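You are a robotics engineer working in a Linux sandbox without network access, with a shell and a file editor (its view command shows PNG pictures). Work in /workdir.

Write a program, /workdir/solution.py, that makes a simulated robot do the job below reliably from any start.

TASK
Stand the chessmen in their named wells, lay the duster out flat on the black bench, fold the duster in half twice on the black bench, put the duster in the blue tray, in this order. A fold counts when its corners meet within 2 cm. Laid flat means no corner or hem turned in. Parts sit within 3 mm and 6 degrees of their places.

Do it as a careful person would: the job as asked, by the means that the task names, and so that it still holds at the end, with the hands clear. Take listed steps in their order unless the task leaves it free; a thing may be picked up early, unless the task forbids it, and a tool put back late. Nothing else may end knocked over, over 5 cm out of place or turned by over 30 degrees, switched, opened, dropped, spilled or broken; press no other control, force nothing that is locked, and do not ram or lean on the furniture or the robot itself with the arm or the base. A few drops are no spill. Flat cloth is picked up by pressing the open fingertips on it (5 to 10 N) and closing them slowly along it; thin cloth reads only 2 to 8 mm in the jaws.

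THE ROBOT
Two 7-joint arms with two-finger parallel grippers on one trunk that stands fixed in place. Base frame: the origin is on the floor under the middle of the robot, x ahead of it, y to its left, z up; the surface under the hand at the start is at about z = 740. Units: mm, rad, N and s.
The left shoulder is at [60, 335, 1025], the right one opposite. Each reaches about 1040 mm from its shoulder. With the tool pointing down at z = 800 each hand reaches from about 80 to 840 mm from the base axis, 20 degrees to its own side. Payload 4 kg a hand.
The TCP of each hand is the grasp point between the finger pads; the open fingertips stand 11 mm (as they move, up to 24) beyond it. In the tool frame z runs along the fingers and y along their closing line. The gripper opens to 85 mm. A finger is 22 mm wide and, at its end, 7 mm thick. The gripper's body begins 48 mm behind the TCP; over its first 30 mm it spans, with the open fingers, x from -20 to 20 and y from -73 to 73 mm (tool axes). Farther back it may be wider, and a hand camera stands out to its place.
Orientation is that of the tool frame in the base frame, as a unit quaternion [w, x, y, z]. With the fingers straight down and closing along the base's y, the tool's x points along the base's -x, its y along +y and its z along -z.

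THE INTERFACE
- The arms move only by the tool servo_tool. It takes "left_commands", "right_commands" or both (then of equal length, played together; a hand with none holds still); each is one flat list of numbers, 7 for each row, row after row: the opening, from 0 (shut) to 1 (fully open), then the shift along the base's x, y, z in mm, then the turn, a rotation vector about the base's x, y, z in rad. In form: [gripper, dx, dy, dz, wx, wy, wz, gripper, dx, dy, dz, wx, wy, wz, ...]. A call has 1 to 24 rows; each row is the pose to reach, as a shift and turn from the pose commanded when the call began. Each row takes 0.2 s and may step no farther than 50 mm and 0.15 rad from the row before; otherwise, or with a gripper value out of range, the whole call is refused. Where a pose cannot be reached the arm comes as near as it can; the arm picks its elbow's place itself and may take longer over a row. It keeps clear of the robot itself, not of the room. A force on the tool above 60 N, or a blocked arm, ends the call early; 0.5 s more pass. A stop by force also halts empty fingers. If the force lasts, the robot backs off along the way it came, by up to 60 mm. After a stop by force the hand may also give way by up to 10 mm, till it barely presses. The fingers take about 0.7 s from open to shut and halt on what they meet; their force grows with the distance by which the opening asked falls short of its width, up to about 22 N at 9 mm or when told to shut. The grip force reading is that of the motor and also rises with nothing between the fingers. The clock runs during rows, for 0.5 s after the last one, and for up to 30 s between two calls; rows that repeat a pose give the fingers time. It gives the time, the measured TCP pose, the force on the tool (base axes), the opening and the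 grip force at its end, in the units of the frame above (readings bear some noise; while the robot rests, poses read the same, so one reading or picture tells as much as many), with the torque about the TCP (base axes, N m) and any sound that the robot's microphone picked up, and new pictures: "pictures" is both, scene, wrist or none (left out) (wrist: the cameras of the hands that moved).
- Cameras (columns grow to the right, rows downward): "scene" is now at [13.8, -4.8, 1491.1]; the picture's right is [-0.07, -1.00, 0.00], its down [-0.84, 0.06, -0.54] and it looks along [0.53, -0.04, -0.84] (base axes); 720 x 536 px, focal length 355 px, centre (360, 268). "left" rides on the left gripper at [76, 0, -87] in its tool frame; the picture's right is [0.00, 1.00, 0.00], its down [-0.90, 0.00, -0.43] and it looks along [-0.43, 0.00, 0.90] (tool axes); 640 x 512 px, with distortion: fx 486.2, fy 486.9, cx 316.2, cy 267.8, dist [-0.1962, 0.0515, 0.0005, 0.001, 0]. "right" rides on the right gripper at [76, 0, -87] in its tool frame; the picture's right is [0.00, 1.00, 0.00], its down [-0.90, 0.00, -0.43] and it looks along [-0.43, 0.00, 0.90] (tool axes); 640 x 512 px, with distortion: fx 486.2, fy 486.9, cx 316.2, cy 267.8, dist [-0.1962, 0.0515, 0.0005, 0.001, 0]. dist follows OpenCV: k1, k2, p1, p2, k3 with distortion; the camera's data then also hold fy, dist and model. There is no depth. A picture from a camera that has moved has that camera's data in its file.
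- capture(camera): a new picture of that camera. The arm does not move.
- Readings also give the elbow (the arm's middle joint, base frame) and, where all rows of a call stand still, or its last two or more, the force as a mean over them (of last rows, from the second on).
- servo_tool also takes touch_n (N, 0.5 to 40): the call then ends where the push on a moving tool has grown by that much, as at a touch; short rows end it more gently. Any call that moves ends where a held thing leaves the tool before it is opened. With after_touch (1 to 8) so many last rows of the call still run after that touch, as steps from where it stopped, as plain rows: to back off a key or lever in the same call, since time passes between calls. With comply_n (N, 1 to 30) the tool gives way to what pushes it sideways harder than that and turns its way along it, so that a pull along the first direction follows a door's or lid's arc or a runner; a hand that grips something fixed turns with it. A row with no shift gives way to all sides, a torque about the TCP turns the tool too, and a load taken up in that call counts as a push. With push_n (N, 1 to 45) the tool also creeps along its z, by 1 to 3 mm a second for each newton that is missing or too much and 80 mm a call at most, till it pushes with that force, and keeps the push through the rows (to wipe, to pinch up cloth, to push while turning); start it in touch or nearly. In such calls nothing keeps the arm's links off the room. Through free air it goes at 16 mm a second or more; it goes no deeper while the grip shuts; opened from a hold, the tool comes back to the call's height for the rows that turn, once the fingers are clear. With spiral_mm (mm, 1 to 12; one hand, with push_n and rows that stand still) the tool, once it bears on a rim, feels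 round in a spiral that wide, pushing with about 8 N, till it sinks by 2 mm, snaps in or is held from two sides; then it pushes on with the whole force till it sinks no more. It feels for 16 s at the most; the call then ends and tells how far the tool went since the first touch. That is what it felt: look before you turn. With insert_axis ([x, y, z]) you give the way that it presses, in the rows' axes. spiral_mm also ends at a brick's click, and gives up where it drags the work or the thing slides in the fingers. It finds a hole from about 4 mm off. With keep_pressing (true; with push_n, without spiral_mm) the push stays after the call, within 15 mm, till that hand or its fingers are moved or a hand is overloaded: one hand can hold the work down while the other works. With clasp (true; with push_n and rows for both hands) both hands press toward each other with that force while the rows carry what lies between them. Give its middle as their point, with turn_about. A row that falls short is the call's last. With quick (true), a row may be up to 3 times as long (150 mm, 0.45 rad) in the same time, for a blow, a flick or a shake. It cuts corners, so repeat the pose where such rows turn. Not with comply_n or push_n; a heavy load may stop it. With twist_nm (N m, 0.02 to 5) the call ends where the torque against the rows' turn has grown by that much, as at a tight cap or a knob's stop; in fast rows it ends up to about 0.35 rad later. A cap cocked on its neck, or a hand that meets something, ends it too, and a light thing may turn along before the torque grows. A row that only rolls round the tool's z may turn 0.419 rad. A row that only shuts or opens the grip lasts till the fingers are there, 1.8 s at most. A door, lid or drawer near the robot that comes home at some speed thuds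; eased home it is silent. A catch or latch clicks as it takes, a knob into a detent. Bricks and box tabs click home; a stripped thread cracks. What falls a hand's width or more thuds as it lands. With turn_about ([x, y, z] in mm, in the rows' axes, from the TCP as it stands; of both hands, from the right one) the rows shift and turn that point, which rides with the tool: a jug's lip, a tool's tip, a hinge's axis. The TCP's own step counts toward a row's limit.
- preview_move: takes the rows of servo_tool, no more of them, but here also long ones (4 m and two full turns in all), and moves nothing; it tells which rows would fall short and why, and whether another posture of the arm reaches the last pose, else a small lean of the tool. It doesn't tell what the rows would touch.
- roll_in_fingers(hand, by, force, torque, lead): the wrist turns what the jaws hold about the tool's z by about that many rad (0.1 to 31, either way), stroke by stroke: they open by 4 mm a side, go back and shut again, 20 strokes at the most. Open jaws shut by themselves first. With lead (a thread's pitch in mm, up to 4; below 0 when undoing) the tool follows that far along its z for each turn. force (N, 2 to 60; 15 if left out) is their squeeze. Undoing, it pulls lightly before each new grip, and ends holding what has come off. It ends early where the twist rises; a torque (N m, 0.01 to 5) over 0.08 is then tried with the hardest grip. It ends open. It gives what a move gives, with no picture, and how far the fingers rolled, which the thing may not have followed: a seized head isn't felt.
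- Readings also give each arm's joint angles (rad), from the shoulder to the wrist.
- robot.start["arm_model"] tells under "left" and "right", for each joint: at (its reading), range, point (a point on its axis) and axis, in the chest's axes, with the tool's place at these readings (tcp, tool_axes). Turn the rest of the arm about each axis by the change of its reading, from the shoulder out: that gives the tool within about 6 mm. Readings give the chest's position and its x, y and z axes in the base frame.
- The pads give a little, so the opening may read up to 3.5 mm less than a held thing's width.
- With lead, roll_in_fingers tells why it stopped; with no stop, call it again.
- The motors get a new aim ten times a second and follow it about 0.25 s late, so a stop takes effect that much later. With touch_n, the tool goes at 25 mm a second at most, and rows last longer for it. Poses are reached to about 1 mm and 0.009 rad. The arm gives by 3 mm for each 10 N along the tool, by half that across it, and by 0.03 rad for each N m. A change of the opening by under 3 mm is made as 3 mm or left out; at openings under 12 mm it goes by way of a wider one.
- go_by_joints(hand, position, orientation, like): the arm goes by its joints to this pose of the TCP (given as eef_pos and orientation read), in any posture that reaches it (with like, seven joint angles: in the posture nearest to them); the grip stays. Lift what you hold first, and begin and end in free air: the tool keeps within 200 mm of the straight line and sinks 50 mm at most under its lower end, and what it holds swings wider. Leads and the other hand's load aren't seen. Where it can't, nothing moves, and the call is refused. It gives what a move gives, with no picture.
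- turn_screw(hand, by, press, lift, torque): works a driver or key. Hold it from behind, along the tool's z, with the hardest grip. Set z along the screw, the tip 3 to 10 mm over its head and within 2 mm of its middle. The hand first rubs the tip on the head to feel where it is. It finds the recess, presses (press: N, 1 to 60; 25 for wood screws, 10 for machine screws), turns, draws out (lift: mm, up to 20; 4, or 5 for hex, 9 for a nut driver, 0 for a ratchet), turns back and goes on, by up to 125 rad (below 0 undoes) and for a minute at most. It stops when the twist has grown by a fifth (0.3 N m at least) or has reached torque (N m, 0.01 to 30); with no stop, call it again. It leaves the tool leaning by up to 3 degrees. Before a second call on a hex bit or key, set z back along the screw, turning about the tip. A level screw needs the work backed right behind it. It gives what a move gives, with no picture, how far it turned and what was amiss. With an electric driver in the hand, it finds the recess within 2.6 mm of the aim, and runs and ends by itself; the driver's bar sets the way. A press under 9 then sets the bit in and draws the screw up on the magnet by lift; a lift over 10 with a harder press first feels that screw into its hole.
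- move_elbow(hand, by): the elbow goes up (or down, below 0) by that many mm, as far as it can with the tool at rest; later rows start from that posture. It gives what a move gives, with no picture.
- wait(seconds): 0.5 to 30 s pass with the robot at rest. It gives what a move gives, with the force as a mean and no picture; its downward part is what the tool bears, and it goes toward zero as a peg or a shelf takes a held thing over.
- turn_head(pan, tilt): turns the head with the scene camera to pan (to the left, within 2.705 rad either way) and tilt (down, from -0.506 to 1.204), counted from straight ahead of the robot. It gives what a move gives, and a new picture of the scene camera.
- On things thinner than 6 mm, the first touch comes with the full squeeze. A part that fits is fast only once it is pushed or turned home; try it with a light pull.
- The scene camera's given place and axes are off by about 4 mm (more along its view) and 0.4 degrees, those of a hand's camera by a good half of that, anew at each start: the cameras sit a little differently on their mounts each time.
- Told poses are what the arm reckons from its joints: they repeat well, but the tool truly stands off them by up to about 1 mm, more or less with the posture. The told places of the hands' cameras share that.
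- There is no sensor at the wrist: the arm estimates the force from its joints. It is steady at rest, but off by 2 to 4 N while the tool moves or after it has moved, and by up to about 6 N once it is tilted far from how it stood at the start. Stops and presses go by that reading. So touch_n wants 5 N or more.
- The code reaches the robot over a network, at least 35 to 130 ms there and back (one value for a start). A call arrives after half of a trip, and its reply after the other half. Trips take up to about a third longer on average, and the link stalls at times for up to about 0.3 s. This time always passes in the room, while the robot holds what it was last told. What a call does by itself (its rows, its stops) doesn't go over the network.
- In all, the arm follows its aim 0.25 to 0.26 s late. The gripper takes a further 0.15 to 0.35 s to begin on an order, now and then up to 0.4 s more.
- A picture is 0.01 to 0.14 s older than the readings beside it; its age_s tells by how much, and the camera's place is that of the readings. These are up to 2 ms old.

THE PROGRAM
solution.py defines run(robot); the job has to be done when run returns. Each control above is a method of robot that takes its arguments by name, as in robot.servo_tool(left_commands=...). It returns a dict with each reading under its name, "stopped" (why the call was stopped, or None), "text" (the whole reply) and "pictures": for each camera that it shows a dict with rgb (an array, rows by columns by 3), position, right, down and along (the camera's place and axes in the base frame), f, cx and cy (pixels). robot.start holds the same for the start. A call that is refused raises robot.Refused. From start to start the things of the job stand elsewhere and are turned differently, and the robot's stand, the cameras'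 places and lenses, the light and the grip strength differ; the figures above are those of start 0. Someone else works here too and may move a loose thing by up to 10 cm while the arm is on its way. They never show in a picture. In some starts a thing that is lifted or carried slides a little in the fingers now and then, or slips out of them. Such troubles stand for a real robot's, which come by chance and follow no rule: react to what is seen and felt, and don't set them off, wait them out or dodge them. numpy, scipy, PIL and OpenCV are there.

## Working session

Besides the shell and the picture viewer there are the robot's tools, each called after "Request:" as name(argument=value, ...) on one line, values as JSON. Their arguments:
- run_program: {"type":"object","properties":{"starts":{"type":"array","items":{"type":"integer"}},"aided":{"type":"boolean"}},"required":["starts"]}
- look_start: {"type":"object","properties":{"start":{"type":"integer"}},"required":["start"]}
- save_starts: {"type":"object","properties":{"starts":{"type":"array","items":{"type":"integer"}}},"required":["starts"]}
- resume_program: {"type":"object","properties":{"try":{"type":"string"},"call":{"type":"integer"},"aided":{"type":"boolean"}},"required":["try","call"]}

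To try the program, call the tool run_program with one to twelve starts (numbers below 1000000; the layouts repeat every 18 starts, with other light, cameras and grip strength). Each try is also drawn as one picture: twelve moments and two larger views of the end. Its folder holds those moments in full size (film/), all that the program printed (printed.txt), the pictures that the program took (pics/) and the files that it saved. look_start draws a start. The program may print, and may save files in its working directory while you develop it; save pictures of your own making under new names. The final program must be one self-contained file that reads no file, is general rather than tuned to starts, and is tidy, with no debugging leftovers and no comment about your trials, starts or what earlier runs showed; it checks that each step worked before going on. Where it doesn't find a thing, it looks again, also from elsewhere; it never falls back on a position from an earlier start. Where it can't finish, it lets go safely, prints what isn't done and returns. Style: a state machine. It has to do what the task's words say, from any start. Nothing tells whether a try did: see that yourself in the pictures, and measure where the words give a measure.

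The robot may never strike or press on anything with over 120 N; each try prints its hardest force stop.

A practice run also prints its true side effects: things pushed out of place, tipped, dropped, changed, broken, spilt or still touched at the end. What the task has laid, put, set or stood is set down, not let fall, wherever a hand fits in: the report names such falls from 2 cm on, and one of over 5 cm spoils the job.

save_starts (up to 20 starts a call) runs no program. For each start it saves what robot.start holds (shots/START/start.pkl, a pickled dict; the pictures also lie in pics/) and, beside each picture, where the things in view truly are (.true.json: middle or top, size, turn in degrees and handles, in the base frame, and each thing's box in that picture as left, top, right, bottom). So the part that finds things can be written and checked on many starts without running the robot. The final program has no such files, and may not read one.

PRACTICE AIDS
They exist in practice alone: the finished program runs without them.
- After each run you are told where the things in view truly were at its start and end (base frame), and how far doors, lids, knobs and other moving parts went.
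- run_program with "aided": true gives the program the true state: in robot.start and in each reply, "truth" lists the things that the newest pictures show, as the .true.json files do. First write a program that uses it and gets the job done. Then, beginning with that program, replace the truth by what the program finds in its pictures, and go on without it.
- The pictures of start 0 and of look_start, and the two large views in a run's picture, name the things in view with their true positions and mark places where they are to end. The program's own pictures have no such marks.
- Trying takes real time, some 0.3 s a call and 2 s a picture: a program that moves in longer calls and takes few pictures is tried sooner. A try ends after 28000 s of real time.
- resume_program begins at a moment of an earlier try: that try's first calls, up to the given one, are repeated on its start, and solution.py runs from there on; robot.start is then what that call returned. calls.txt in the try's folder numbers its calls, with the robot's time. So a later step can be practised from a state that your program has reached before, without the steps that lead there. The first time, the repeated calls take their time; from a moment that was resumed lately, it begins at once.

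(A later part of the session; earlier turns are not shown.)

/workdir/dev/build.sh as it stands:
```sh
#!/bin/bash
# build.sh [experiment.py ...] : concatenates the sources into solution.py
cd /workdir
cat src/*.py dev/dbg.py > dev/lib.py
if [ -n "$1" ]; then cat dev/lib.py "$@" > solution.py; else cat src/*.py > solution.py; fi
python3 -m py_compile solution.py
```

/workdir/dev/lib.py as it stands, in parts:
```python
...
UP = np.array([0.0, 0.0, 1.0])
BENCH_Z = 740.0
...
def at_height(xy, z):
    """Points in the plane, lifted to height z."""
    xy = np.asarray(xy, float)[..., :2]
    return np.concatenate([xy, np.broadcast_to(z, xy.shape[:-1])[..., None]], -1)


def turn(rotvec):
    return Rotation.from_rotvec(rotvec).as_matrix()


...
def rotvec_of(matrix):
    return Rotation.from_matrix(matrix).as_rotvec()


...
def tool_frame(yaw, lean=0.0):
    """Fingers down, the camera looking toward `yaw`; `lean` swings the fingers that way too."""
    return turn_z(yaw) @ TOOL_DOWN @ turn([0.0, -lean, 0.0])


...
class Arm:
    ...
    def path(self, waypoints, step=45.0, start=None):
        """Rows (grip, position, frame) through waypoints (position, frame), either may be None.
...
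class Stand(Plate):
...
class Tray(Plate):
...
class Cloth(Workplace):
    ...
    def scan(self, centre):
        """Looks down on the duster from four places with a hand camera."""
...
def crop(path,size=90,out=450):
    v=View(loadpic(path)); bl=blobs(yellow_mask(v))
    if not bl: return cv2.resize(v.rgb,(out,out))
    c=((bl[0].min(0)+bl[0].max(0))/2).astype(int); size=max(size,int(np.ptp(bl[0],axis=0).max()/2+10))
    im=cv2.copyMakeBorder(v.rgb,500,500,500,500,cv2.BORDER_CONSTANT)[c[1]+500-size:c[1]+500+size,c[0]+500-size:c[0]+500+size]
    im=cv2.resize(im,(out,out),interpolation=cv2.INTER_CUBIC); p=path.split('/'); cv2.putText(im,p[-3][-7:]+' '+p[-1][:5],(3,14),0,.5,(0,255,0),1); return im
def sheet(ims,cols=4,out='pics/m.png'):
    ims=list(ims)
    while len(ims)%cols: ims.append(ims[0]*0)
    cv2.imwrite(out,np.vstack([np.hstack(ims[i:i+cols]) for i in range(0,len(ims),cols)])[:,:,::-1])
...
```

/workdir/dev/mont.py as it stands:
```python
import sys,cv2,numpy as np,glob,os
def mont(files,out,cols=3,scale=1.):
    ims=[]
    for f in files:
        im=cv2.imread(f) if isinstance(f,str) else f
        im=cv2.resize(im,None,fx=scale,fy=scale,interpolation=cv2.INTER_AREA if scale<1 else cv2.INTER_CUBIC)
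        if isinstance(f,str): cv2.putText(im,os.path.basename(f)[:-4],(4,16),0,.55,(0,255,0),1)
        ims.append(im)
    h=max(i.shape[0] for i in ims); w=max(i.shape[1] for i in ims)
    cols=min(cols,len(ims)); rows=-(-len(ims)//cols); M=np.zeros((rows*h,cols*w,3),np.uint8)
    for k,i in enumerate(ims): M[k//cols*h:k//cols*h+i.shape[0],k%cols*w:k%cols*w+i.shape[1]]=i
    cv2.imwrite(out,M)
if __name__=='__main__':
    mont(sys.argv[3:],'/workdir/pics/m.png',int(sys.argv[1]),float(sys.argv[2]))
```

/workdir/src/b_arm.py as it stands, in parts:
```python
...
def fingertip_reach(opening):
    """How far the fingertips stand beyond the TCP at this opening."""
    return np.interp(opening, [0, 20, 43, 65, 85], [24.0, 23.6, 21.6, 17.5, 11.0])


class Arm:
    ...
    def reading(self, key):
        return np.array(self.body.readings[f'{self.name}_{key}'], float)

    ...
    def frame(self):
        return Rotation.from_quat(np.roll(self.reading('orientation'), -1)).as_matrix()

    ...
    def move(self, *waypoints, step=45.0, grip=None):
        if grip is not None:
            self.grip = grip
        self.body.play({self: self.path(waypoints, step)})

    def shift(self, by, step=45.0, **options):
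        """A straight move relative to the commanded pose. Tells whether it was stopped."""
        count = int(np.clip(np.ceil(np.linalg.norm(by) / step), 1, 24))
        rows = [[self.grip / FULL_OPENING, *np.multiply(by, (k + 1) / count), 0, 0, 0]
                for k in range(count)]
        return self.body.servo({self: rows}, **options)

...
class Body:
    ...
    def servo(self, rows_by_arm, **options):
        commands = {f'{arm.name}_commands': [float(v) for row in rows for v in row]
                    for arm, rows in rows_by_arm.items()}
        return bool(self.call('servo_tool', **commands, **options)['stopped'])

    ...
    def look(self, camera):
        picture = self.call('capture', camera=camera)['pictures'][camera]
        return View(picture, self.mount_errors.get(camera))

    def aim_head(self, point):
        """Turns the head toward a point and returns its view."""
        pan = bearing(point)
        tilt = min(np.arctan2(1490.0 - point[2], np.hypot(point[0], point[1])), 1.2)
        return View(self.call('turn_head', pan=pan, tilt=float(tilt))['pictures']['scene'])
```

```bash
cd /workdir; tail -9 runs/021_start7/log.txt | cut -c1-200; tail -12 runs/021_start7/trace.txt | cut -c1-220; tail -2 runs/021_start7/calls.txt; python3 dev/mont.py 4 1.3 runs/021_start7/scan*.png && echo ok
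```

```text
tray [-1.1, 0.8, -4.1] [-2.3, 0.8, -0.6] [489.2, -431.2, -0.0] 0.12
scan by right 0.63
scan 0 area 0.83 floor -0.33 true 0.77 [[347.0, -266.0, 741.0], [546.0, -227.0, 741.0], [575.0, 26.0, 752.0], [380.0, -4.0, 745.0]] t 226.2 rt 50.91
   tip [576.7, 24.6] 1.93 [0.11, 0.0, 0.43, 2.38, 3.83] 
   tip [539.0, -262.6] 3.88 [0.71, 0.0, 0.57, 2.11, 2.25] 
   tip [342.0, 11.5] 4.76 [0.01, 0.0, 0.2, 8.89, 10.35] 
   tip [580.7, -223.9] 4.97 [0.77, 0.0, 0.72, 2.72, 4.05] 
   tip [352.5, -256.2] 6.13 [0.56, 0.97, 0.61, 3.77, 9.59] 
   tip [332.7, -220.3] 6.21 [0.41, 1.0, 0.54, 9.23, 5.7] 
23 212.8 servo_t |l 380.1 559.8 1059.7 F 0.1 -0.8 -0.7 o 85.3 q -0.4 0.2 0.2 1.6 -0.0 1.4 2.2 |r 492.5 -433.1 924.2 F -0.2 0.7 2.2 o 85.3 q 0.1 0.6 0.6 1.6 -0.5 1.3 2.7 
24 212.8 capture camera=right |l 380.1 559.8 1059.7 F 0.1 -0.8 -0.7 o 85.3 q -0.4 0.2 0.2 1.6 -0.0 1.4 2.2 |r 492.5 -433.1 924.2 F -0.2 0.7 2.2 o 85.3 q 0.1 0.6 0.6 1.6 -0.5 1.3 2.7 
25 214.9 servo_t |l 380.3 559.8 1059.6 F 1.1 -0.4 -1.1 o 85.3 q -0.4 0.2 0.2 1.6 -0.0 1.4 2.2 |r 379.4 -480.8 1059.4 F -2.3 -0.2 2.8 o 85.3 q 0.3 0.1 0.9 1.7 -0.1 1.3 2.2 
26 216.2 turn_he pan=-0.16514867741462683 tilt=0.9952454467897549 |l 380.1 559.9 1059.7 F 1.2 -0.3 -1.0 o 85.3 q -0.4 0.2 0.2 1.6 -0.0 1.4 2.2 |r 379.5 -480.6 1059.7 F -1.9 0.0 2.4 o 85.3 q 0.3 0.1 0.9 1.7 -0.1 1.3 2.2 
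27 219.7 servo_t |l 449.7 379.8 999.8 F -0.3 0.8 -1.5 o 85.3 q 0.0 0.1 0.2 1.9 -0.0 0.9 0.1 |r 521.0 -176.1 1047.0 F 0.1 -2.5 2.7 o 85.3 q 0.3 0.7 0.6 1.2 -0.8 1.8 2.0 
28 219.7 capture camera=right |l 449.7 379.8 999.8 F -0.3 0.8 -1.5 o 85.3 q 0.0 0.1 0.2 1.9 -0.0 0.9 0.1 |r 521.0 -176.1 1047.0 F 0.1 -2.5 2.7 o 85.3 q 0.3 0.7 0.6 1.2 -0.8 1.8 2.0 
29 221.8 servo_t |l 449.8 380.0 999.9 F 0.2 0.3 -1.5 o 85.3 q 0.0 0.1 0.2 1.9 -0.0 0.9 0.1 |r 496.3 -82.0 1057.1 F 1.4 -1.6 -0.2 o 85.3 q 0.7 0.6 0.7 1.1 -0.6 1.7 1.7 
30 221.8 capture camera=right |l 449.8 380.0 999.9 F 0.2 0.3 -1.5 o 85.3 q 0.0 0.1 0.2 1.9 -0.0 0.9 0.1 |r 496.3 -82.0 1057.1 F 1.4 -1.6 -0.2 o 85.3 q 0.7 0.6 0.7 1.1 -0.6 1.7 1.7 
31 223.9 servo_t |l 449.8 380.1 999.8 F 0.7 -0.1 -0.8 o 85.3 q 0.0 0.1 0.2 1.9 -0.0 0.9 0.1 |r 399.3 -105.5 1056.2 F 0.5 -1.4 2.0 o 85.3 q 1.0 0.1 0.7 1.8 -0.4 1.1 1.7 
32 223.9 capture camera=right |l 449.8 380.1 999.8 F 0.7 -0.1 -0.8 o 85.3 q 0.0 0.1 0.2 1.9 -0.0 0.9 0.1 |r 399.3 -105.5 1056.2 F 0.5 -1.4 2.0 o 85.3 q 1.0 0.1 0.7 1.8 -0.4 1.1 1.7 
33 226.2 servo_t |l 449.8 380.1 999.7 F 0.5 0.2 -0.6 o 85.3 q 0.0 0.1 0.2 1.9 -0.0 0.9 0.1 |r 425.0 -202.1 1046.3 F 1.0 -1.8 3.3 o 85.3 q 0.3 0.2 0.6 1.8 -0.7 1.4 2.4 
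34 226.2 capture camera=right |l 449.8 380.1 999.7 F 0.5 0.2 -0.6 o 85.3 q 0.0 0.1 0.2 1.9 -0.0 0.9 0.1 |r 425.0 -202.1 1046.3 F 1.0 -1.8 3.3 o 85.3 q 0.3 0.2 0.6 1.8 -0.7 1.4 2.4 
101 226.2 s servo_tool
102 226.3 s capture
ok
```

View /workdir/pics/m.png

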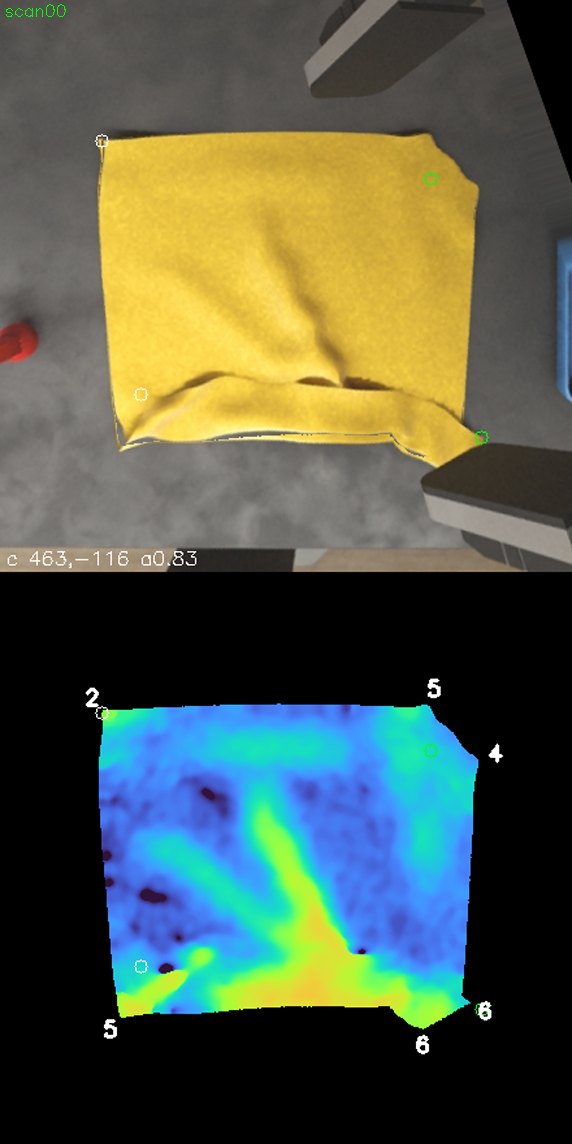

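```bash
cd /workdir; cat > dev/x7.py <<'E'
class Both(Cloth,Chess): pass
def setup7(robot):
    job=Both(robot); b=job.body; L,R=b.arms
    b.mount_errors={'left':np.array([.636,-1.315,-2.752,2.779e-3,2.963e-3,2.425e-3]),'right':np.array([-1.057,.814,-4.104,-4.065e-3,1.471e-3,-1e-3])}
    job.tray=Tray(489.2,-431.2,0); job.stand=Stand(551.8,364.05,3.5688)
    return job,b,L,R
def touch(job,arm,xy,yaw,opening,force,keep=False,swing=(0,0,0)):
    f=turn(swing)@tool_frame(yaw); p=at_height(xy,BENCH_Z)-fingertip_reach(opening)*f[:,2]
    arm.grip=opening; arm.move((p+70*UP,f)); arm.move((p+5*UP,f),step=25)
    job.body.servo({arm:[[opening/85,0,0,0,0,0,0]]*8},push_n=force,**(dict(keep_pressing=True) if keep else {}))
def wipe(job,arm,a,b,yaw,opening=0,force=4,step=10):
    touch(job,arm,a,yaw,opening,force); d=np.subtract(b,a); n=min(int(np.ceil(np.linalg.norm(d)/step)),24)
    job.body.servo({arm:[[opening/85,*(d*(k+1)/n),0,0,0,0] for k in range(n)]},push_n=force)
    arm.shift(70*UP,step=25)
E
cat > dev/e.py <<'E'
def run(robot):
    job,b,L,R=setup7(robot)
    R.move((np.array([380,-250,900.]),tool_frame(np.pi/2)))
    touch(job,L,(525,-110),0.3+np.pi,60,15,True) if 0 else touch(job,L,(525,-110),np.pi,60,15,True)
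    b.aim_head((450,-120,740))
    wipe(job,R,(400,-150),(290,-150),np.pi/2); b.look('scene')
    wipe(job,R,(400,-60),(295,-30),np.pi/2+.3); b.look('scene')
    L.shift(150*UP,step=30)
    job.scan(np.array([450,-116.]))
E
dev/build.sh dev/x7.py dev/e.py
```

```text
(no output)
```

Request:
resume_program(try="021_start7", call=102, aided=true)

```text
start 7: the program crashed; ended at 255 s after 13 calls; force stops 0; side effects: cm cloth is still touched; picture: runs/022_start7/film.png
truly, at the start (base frame, mm): cream show stand middle [552.0, 364.0, 752.0], turned -156.0 degrees; red bishop middle [311.0, 402.0, 771.0], turned 77.0 degrees; red queen middle [526.0, 179.0, 779.0], turned 151.0 degrees; red king middle [375.0, 319.0, 786.0], turned 57.0 degrees; red bishop middle [324.0, 131.0, 771.0], turned 97.0 degrees; red rook middle [376.0, 421.0, 766.0], turned 127.0 degrees; red knight middle [421.0, 92.0, 769.0], turned 98.0 degrees; red knight middle [590.0, 197.0, 769.0], turned 94.0 degrees; red rook middle [385.0, 155.0, 766.0], turned 93.0 degrees; duster middle [537.0, -66.0, 763.0], its own corners [[577.0, -82.0, 747.0], [545.0, -154.0, 741.0], [491.0, -85.0, 741.0], [558.0, 34.0, 741.0]], 19% lying open; black bench top [660.0, -70.0, 740.0], turned -90.0 degrees; tray top [490.0, -430.0, 744.0], turned -90.0 degrees; leaflet middle [839.0, 207.0, 873.0], turned -76.0 degrees
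truly, at the end (base frame, mm): cream show stand middle [552.0, 364.0, 752.0], turned -156.0 degrees; red bishop middle [311.0, 402.0, 771.0], turned 77.0 degrees; red queen middle [526.0, 179.0, 779.0], turned 151.0 degrees; red king middle [375.0, 319.0, 786.0], turned 57.0 degrees; red bishop middle [324.0, 131.0, 771.0], turned 97.0 degrees; red rook middle [376.0, 421.0, 766.0], turned 127.0 degrees; red knight middle [421.0, 92.0, 769.0], turned 98.0 degrees; red knight middle [590.0, 197.0, 769.0], turned 94.0 degrees; red rook middle [385.0, 155.0, 766.0], turned 93.0 degrees; duster middle [436.0, -118.0, 743.0], its own corners [[280.0, -244.0, 744.0], [541.0, -225.0, 741.0], [575.0, 26.0, 751.0], [385.0, -33.0, 741.0]], 85% lying open; black bench top [660.0, -70.0, 740.0], turned -90.0 degrees; tray top [490.0, -430.0, 744.0], turned -90.0 degrees; blue tray middle [490.0, -430.0, 751.0], turned -90.0 degrees; leaflet middle [839.0, 207.0, 873.0], turned -76.0 degrees
Traceback (most recent call last):
  File "solution.py", line 1726, in run
    wipe(job,R,(400,-60),(295,-30),np.pi/2+.3); b.look('scene')
    ~~~~^^^^^^^^^^^^^^^^^^^^^^^^^^^^^^^^^^^^^^
  File "solution.py", line 1717, in wipe
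    touch(job,arm,a,yaw,opening,force); d=np.subtract(b,a); n=min(int(np.ceil(np.linalg.norm(d)/step)),24)
    ~~~~~^^^^^^^^^^^^^^^^^^^^^^^^^^^^^
  File "solution.py", line 1714, in touch
    arm.grip=opening; arm.move((p+70*UP,f)); arm.move((p+5*UP,f),step=25)
                      ~~~~~~~~^^^^^^^^^^^^^
  File "solution.py", line 183, in move
    self.body.play({self: self.path(waypoints, step)})
    ~~~~~~~~~~~~~~^^^^^^^^^^^^^^^^^^^^^^^^^^^^^^^^^^^^
  File "solution.py", line 241, in play
    raise Setback(f'the {arm.name} hand did not arrive: {why}')
<run_path>.Setback: the right hand did not arrive: out of reach
```

```bash
cd /workdir; r=runs/022_start7; cut -c1-200 $r/log.txt | grep -v tip; grep -v capture $r/trace.txt | sed 's/ q [^|]*//g' | cut -c1-170 | head -18; python3 - <<'E'
import sys,glob; sys.path.insert(0,'dev')
from lib import *
r='runs/022_start7'
ims=[crop(f,out=440) for f in sorted(glob.glob(r+'/pics/*scene.png'))[-3:]]
for f in sorted(glob.glob(r+'/scan*.png')):
    im=cv2.imread(f)[:,:,::-1]; ims+=[im[:440],im[440:]]
sheet(ims,5)
E
```

```text
short right [365.1, -89.5, 833.8] [400.0, -60.0, 834.0] [0.2, -0.3, 5.7] [0.3, 0.6, -0.5, 2.0, 0.4, 0.7, -2.4] None
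1 231.1 servo_t |l 449.9 380.3 1000.0 F 0.2 0.0 -0.6 o 85.3|r 395.7 -233.6 948.7 F 0.1 0.5 2.0 o 85.3
2 233.8 servo_t |l 449.9 380.2 1000.0 F 0.1 0.2 0.0 o 85.3|r 380.3 -249.8 899.9 F 0.0 -0.6 0.3 o 85.3
3 236.9 servo_t |l 525.3 -110.6 828.3 F 1.4 -0.5 -1.0 o 60.5|r 380.4 -249.7 899.9 F 0.5 0.8 0.8 o 85.3
4 238.1 servo_t |l 524.8 -110.3 764.6 F 0.4 -0.2 -0.4 o 60.5|r 380.4 -249.7 900.0 F 0.4 0.9 1.0 o 85.3
5 240.3 servo_t push_n=15 keep_pressing=True |l 526.0 -111.0 759.4 F -3.0 2.7 15.3 o 61.9|r 380.1 -249.6 900.1 F 0.4 0.9 1.0 o 85.3
6 241.5 turn_he pan=-0.260602391747341 tilt=1.0151024131604962 |l 526.0 -111.0 759.4 F -2.9 2.8 15.2 o 61.9|r 380.1 -249.6 900.1 F 0.3 1.0 0.9 o 85.3
7 243.4 servo_t |l 526.1 -111.0 759.4 F -3.1 2.8 15.3 o 61.9|r 399.9 -151.0 834.4 F -0.9 -2.2 2.1 o 0.0
8 244.7 servo_t |l 526.1 -111.0 759.4 F -3.0 2.6 15.1 o 61.9|r 399.9 -150.3 768.6 F 0.0 -1.7 0.1 o 0.0
9 247.0 servo_t push_n=4 |l 526.1 -111.0 759.4 F -3.0 2.6 15.3 o 61.9|r 400.4 -149.8 764.9 F -0.7 -2.5 4.6 o 0.0
10 249.8 servo_t push_n=4 |l 525.9 -111.0 759.4 F -3.2 2.6 15.5 o 61.9|r 291.8 -149.9 765.0 F 2.8 -0.1 5.8 o 0.0
11 251.0 servo_t |l 526.1 -111.0 759.4 F -3.0 2.7 15.6 o 61.9|r 289.4 -150.1 833.5 F -1.5 2.3 0.6 o 0.0
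13 255.3 servo_t |l 526.2 -111.0 759.4 F -2.8 2.5 15.4 o 61.9|r 365.1 -89.5 833.8 F -1.9 0.7 1.4 o 0.0
```

View /workdir/pics/m.png

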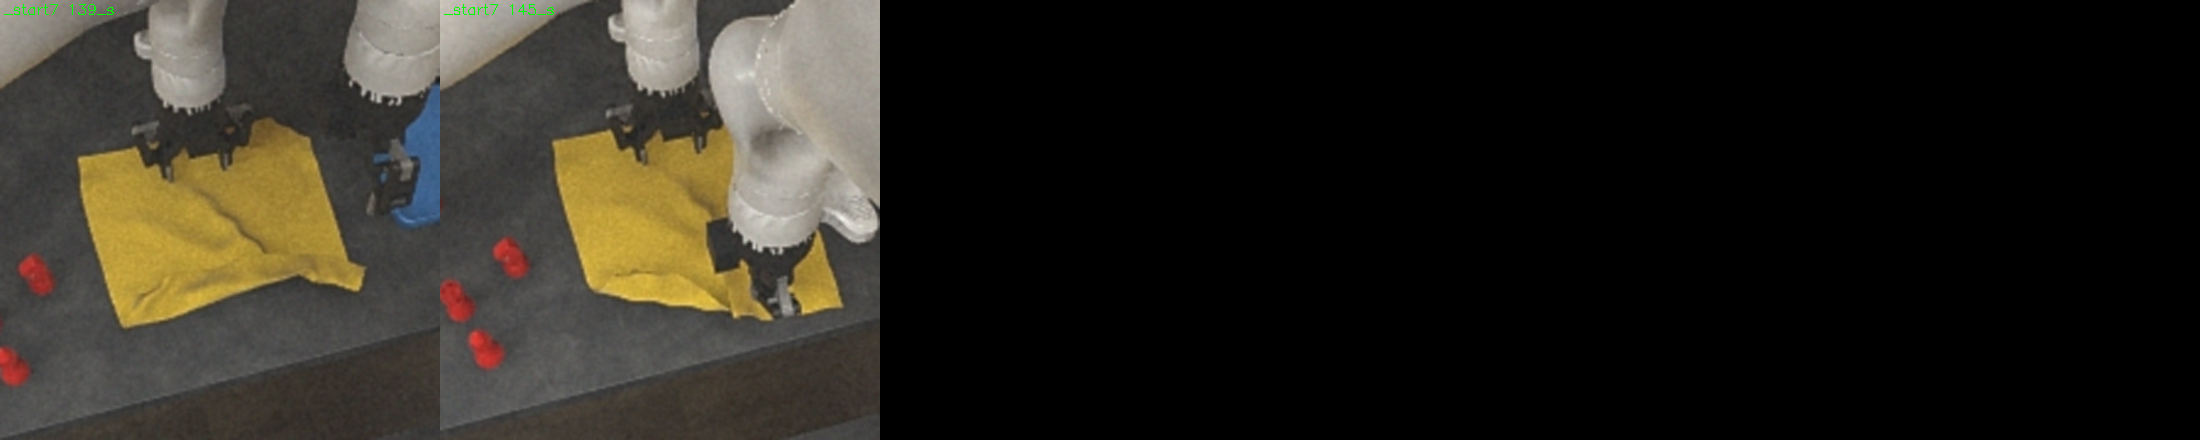

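```bash
cd /workdir; cat >> dev/x7.py <<'E'
def prev(arm,pos,f):
    r=arm.body.robot.preview_move(**{arm.name+'_commands':[arm.grip/85,*map(float,pos-arm.position),*map(float,rotvec_of(f@arm.frame.T))]})
    return r
E
cat > dev/e.py <<'E'
def run(robot):
    job,b,L,R=setup7(robot)
    r=prev(R,np.array([400,-60,834.]),tool_frame(np.pi/2+.3)); print({k:v for k,v in r.items() if k!='text'}); print(r['text'][:600])
    for p in ((410,-150),(430,-150),(450,-150),(400,-110),(526,-250),(526,-220),(526,-200),(400,-30)):
      for y in (np.pi/2,):
        r=prev(R,np.array([*p,800.]),tool_frame(y)); print(p,y,r['text'][:200])
    print(L.reading('elbow'),R.reading('elbow'))
E
dev/build.sh dev/x7.py dev/e.py; tail -3 runs/022_start7/calls.txt
```

```text
113 251.0 s servo_tool
114 251.1 s capture
115 255.3 s servo_tool
```

Request:
resume_program(try="022_start7", call=114, aided=true)

```text
start 7: the program ran to its end; ended at 252 s after 9 calls; force stops 0; side effects: cm cloth is still touched; picture: runs/023_start7/film.png
truly, at the start (base frame, mm): cream show stand middle [552.0, 364.0, 752.0], turned -156.0 degrees; red bishop middle [311.0, 402.0, 771.0], turned 77.0 degrees; red queen middle [526.0, 179.0, 779.0], turned 151.0 degrees; red king middle [375.0, 319.0, 786.0], turned 57.0 degrees; red bishop middle [324.0, 131.0, 771.0], turned 97.0 degrees; red rook middle [376.0, 421.0, 766.0], turned 127.0 degrees; red knight middle [421.0, 92.0, 769.0], turned 98.0 degrees; red knight middle [590.0, 197.0, 769.0], turned 94.0 degrees; red rook middle [385.0, 155.0, 766.0], turned 93.0 degrees; duster middle [537.0, -66.0, 763.0], its own corners [[577.0, -82.0, 747.0], [545.0, -154.0, 741.0], [491.0, -85.0, 741.0], [558.0, 34.0, 741.0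]], 19% lying open; black bench top [660.0, -70.0, 740.0], turned -90.0 degrees; tray top [490.0, -430.0, 744.0], turned -90.0 degrees; leaflet middle [839.0, 207.0, 873.0], turned -76.0 degrees
truly, at the end (base frame, mm): cream show stand middle [552.0, 364.0, 752.0], turned -156.0 degrees; red bishop middle [311.0, 402.0, 771.0], turned 77.0 degrees; red queen middle [526.0, 179.0, 779.0], turned 151.0 degrees; red king middle [375.0, 319.0, 786.0], turned 57.0 degrees; red bishop middle [324.0, 131.0, 771.0], turned 97.0 degrees; red rook middle [376.0, 421.0, 766.0], turned 127.0 degrees; red knight middle [421.0, 92.0, 769.0], turned 98.0 degrees; red knight middle [590.0, 197.0, 769.0], turned 94.0 degrees; red rook middle [385.0, 155.0, 766.0], turned 93.0 degrees; duster middle [436.0, -118.0, 743.0], its own corners [[280.0, -244.0, 744.0], [541.0, -225.0, 741.0], [574.0, 26.0, 751.0], [385.0, -33.0, 741.0]], 85% lying open; black bench top [660.0, -70.0, 740.0], turned -90.0 degrees; leaflet middle [839.0, 207.0, 873.0], turned -76.0 degrees
 786.0], 'size': [28.0, 28.0, 92.0], 'yaw': 57.0, 'tilt': 0, 'foot_top_z': [740.0, 832.0]}, {'name': 'red bishop', 'centre': [324.0, 131.0, 771.0], 'size': [28.0, 28.0, 63.0], 'yaw': 97.0, 'tilt': 0, 'foot_top_z': [740.0, 803.0]}, {'name': 'red rook', 'centre': [376.0, 421.0, 766.0], 'size': [28.0, 28.0, 52.0], 'yaw': 127.0, 'tilt': 0, 'foot_top_z': [740.0, 792.0]}, {'name': 'red knight', 'centre': [421.0, 92.0, 769.0], 'size': [30.0, 28.0, 58.0], 'yaw': 98.0, 'tilt': 0, 'foot_top_z': [740.0, 798.0]}, {'name': 'red knight', 'centre': [590.0, 197.0, 769.0], 'size': [30.0, 28.0, 58.0], 'yaw': 94.0, 'tilt': 0, 'foot_top_z': [740.0, 798.0]}, {'name': 'red rook', 'centre': [385.0, 155.0, 766.0], 'size': [28.0, 28.0, 52.0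], 'yaw': 93.0, 'tilt': 0, 'foot_top_z': [740.0, 792.0]}, {'name': 'duster', 'centre': [436.0, -118.0, 743.0], 'corners': [[574.0, 26.0, 751.0], [361.0, 10.0, 753.0], [280.0, -244.0, 744.0], [538.0, -259.0, 741.0]], 'top_z': 767.0, 'own_corners': [[280.0, -244.0, 744.0], [541.0, -225.0, 741.0], [574.0, 26.0, 751.0], [385.0, -33.0, 741.0]], 'lies_open': 0.85}, {'name': 'black bench', 'top': [660.0, -70.0, 740.0], 'size': [1380.0, 780.0], 'yaw': -90.0}, {'name': 'blue tray', 'centre': [490.0, -430.0, 751.0], 'size': [220.0, 220.0, 22.0], 'yaw': -90.0, 'tilt': 0, 'foot_top_z': [740.0, 762.0]}, {'name': 'leaflet', 'centre': [839.0, 207.0, 873.0], 'size': [420.0, 193.0, 265.0], 'yaw': -76.0, 'tilt': 0, 'foot_top_z': [740.0, 1005.0]}], 'pictures': {}}
right hand would fall short: row 1 (row 1: the arm would meet the other arm; short by 48.0 mm and 0.105 rad; no clear posture reaches the last pose from here; it does with the tool turned by [0.07, -0.244, 0.0] rad about the base axes)
(410, -150) 1.5707963267948966 every row is in reach
(430, -150) 1.5707963267948966 every row is in reach
(450, -150) 1.5707963267948966 every row is in reach
(400, -110) 1.5707963267948966 every row is in reach
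(526, -250) 1.5707963267948966 every row is in reach
(526, -220) 1.5707963267948966 every row is in reach
(526, -200) 1.5707963267948966 right hand would fall short: row 1 (row 1: the arm would meet the other arm; short by 56.0 mm and 0.0 rad; another posture of the arm reaches the last pose)
(400, -30) 1.5707963267948966 right hand would fall short: row 1 (row 1: the arm would meet the other arm; short by 73.0 mm and 0.0 rad; no clear posture reaches the last pose from here; it does with the tool turned by [0.0, -0.26
[ 327.9   76.9 1227. ] [  94.  -118.9 1387.1]
```

```bash
cd /workdir; cat dev/layouts.py | head -30; python3 dev/layouts.py && echo ok
```

```text
import json,glob,numpy as np,cv2
ims=[]
for s in range(18):
    T={}; men=[]
    for f in glob.glob(f'shots/{s}/pics/*.true.json'):
        for t in json.load(open(f))['things']:
            if t['name'].startswith('red'): men.append(t)
            else: T[t['name']]=t
    im=np.full((250,400,3),255,np.uint8)
    P=lambda p:(int(200-p[1]/4),int(270-p[0]/4))
    def rect(c,sz,yaw,col):
        a=np.radians(yaw);R=np.array([[np.cos(a),-np.sin(a)],[np.sin(a),np.cos(a)]])
        pts=[P(np.array(c[:2])+R@(np.array(q)*np.array(sz[:2])/2)) for q in((1,1),(1,-1),(-1,-1),(-1,1))]
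        cv2.fillPoly(im,[np.array(pts)],col)
    tr=T['blue tray']['centre'] if 'blue tray' in T else T['tray']['top'] if 'tray' in T else (0,-900)
    rect((tr[0]+170,tr[1]+360),(780,1380),0,(120,120,120))
    rect(tr,(220,220),0,(255,100,0))
    for n,col in(('leaflet',(255,255,255)),('cream show stand',(180,230,240))):
        t=T.get(n); t and rect(t['centre'],t['size'],t['yaw'],col)
    cv2.fillPoly(im,[np.array([P(c) for c in T['duster']['corners']])],(0,220,255))
    for t in men: cv2.circle(im,P(t['centre']),3,(0,0,255),-1)
    for y in(335,-335): cv2.circle(im,P((60,y)),5,(0,0,0),-1)
    cv2.rectangle(im,P((330,140)),P((610,-140)),(0,255,0),1)
    cv2.putText(im,str(s),(3,15),0,.6,(0,0,0),2); ims.append(im)
ims+= [ims[0]*0]*2
cv2.imwrite('pics/m.png',np.vstack([np.hstack(ims[i:i+4]) for i in range(0,20,4)]))
ok
```

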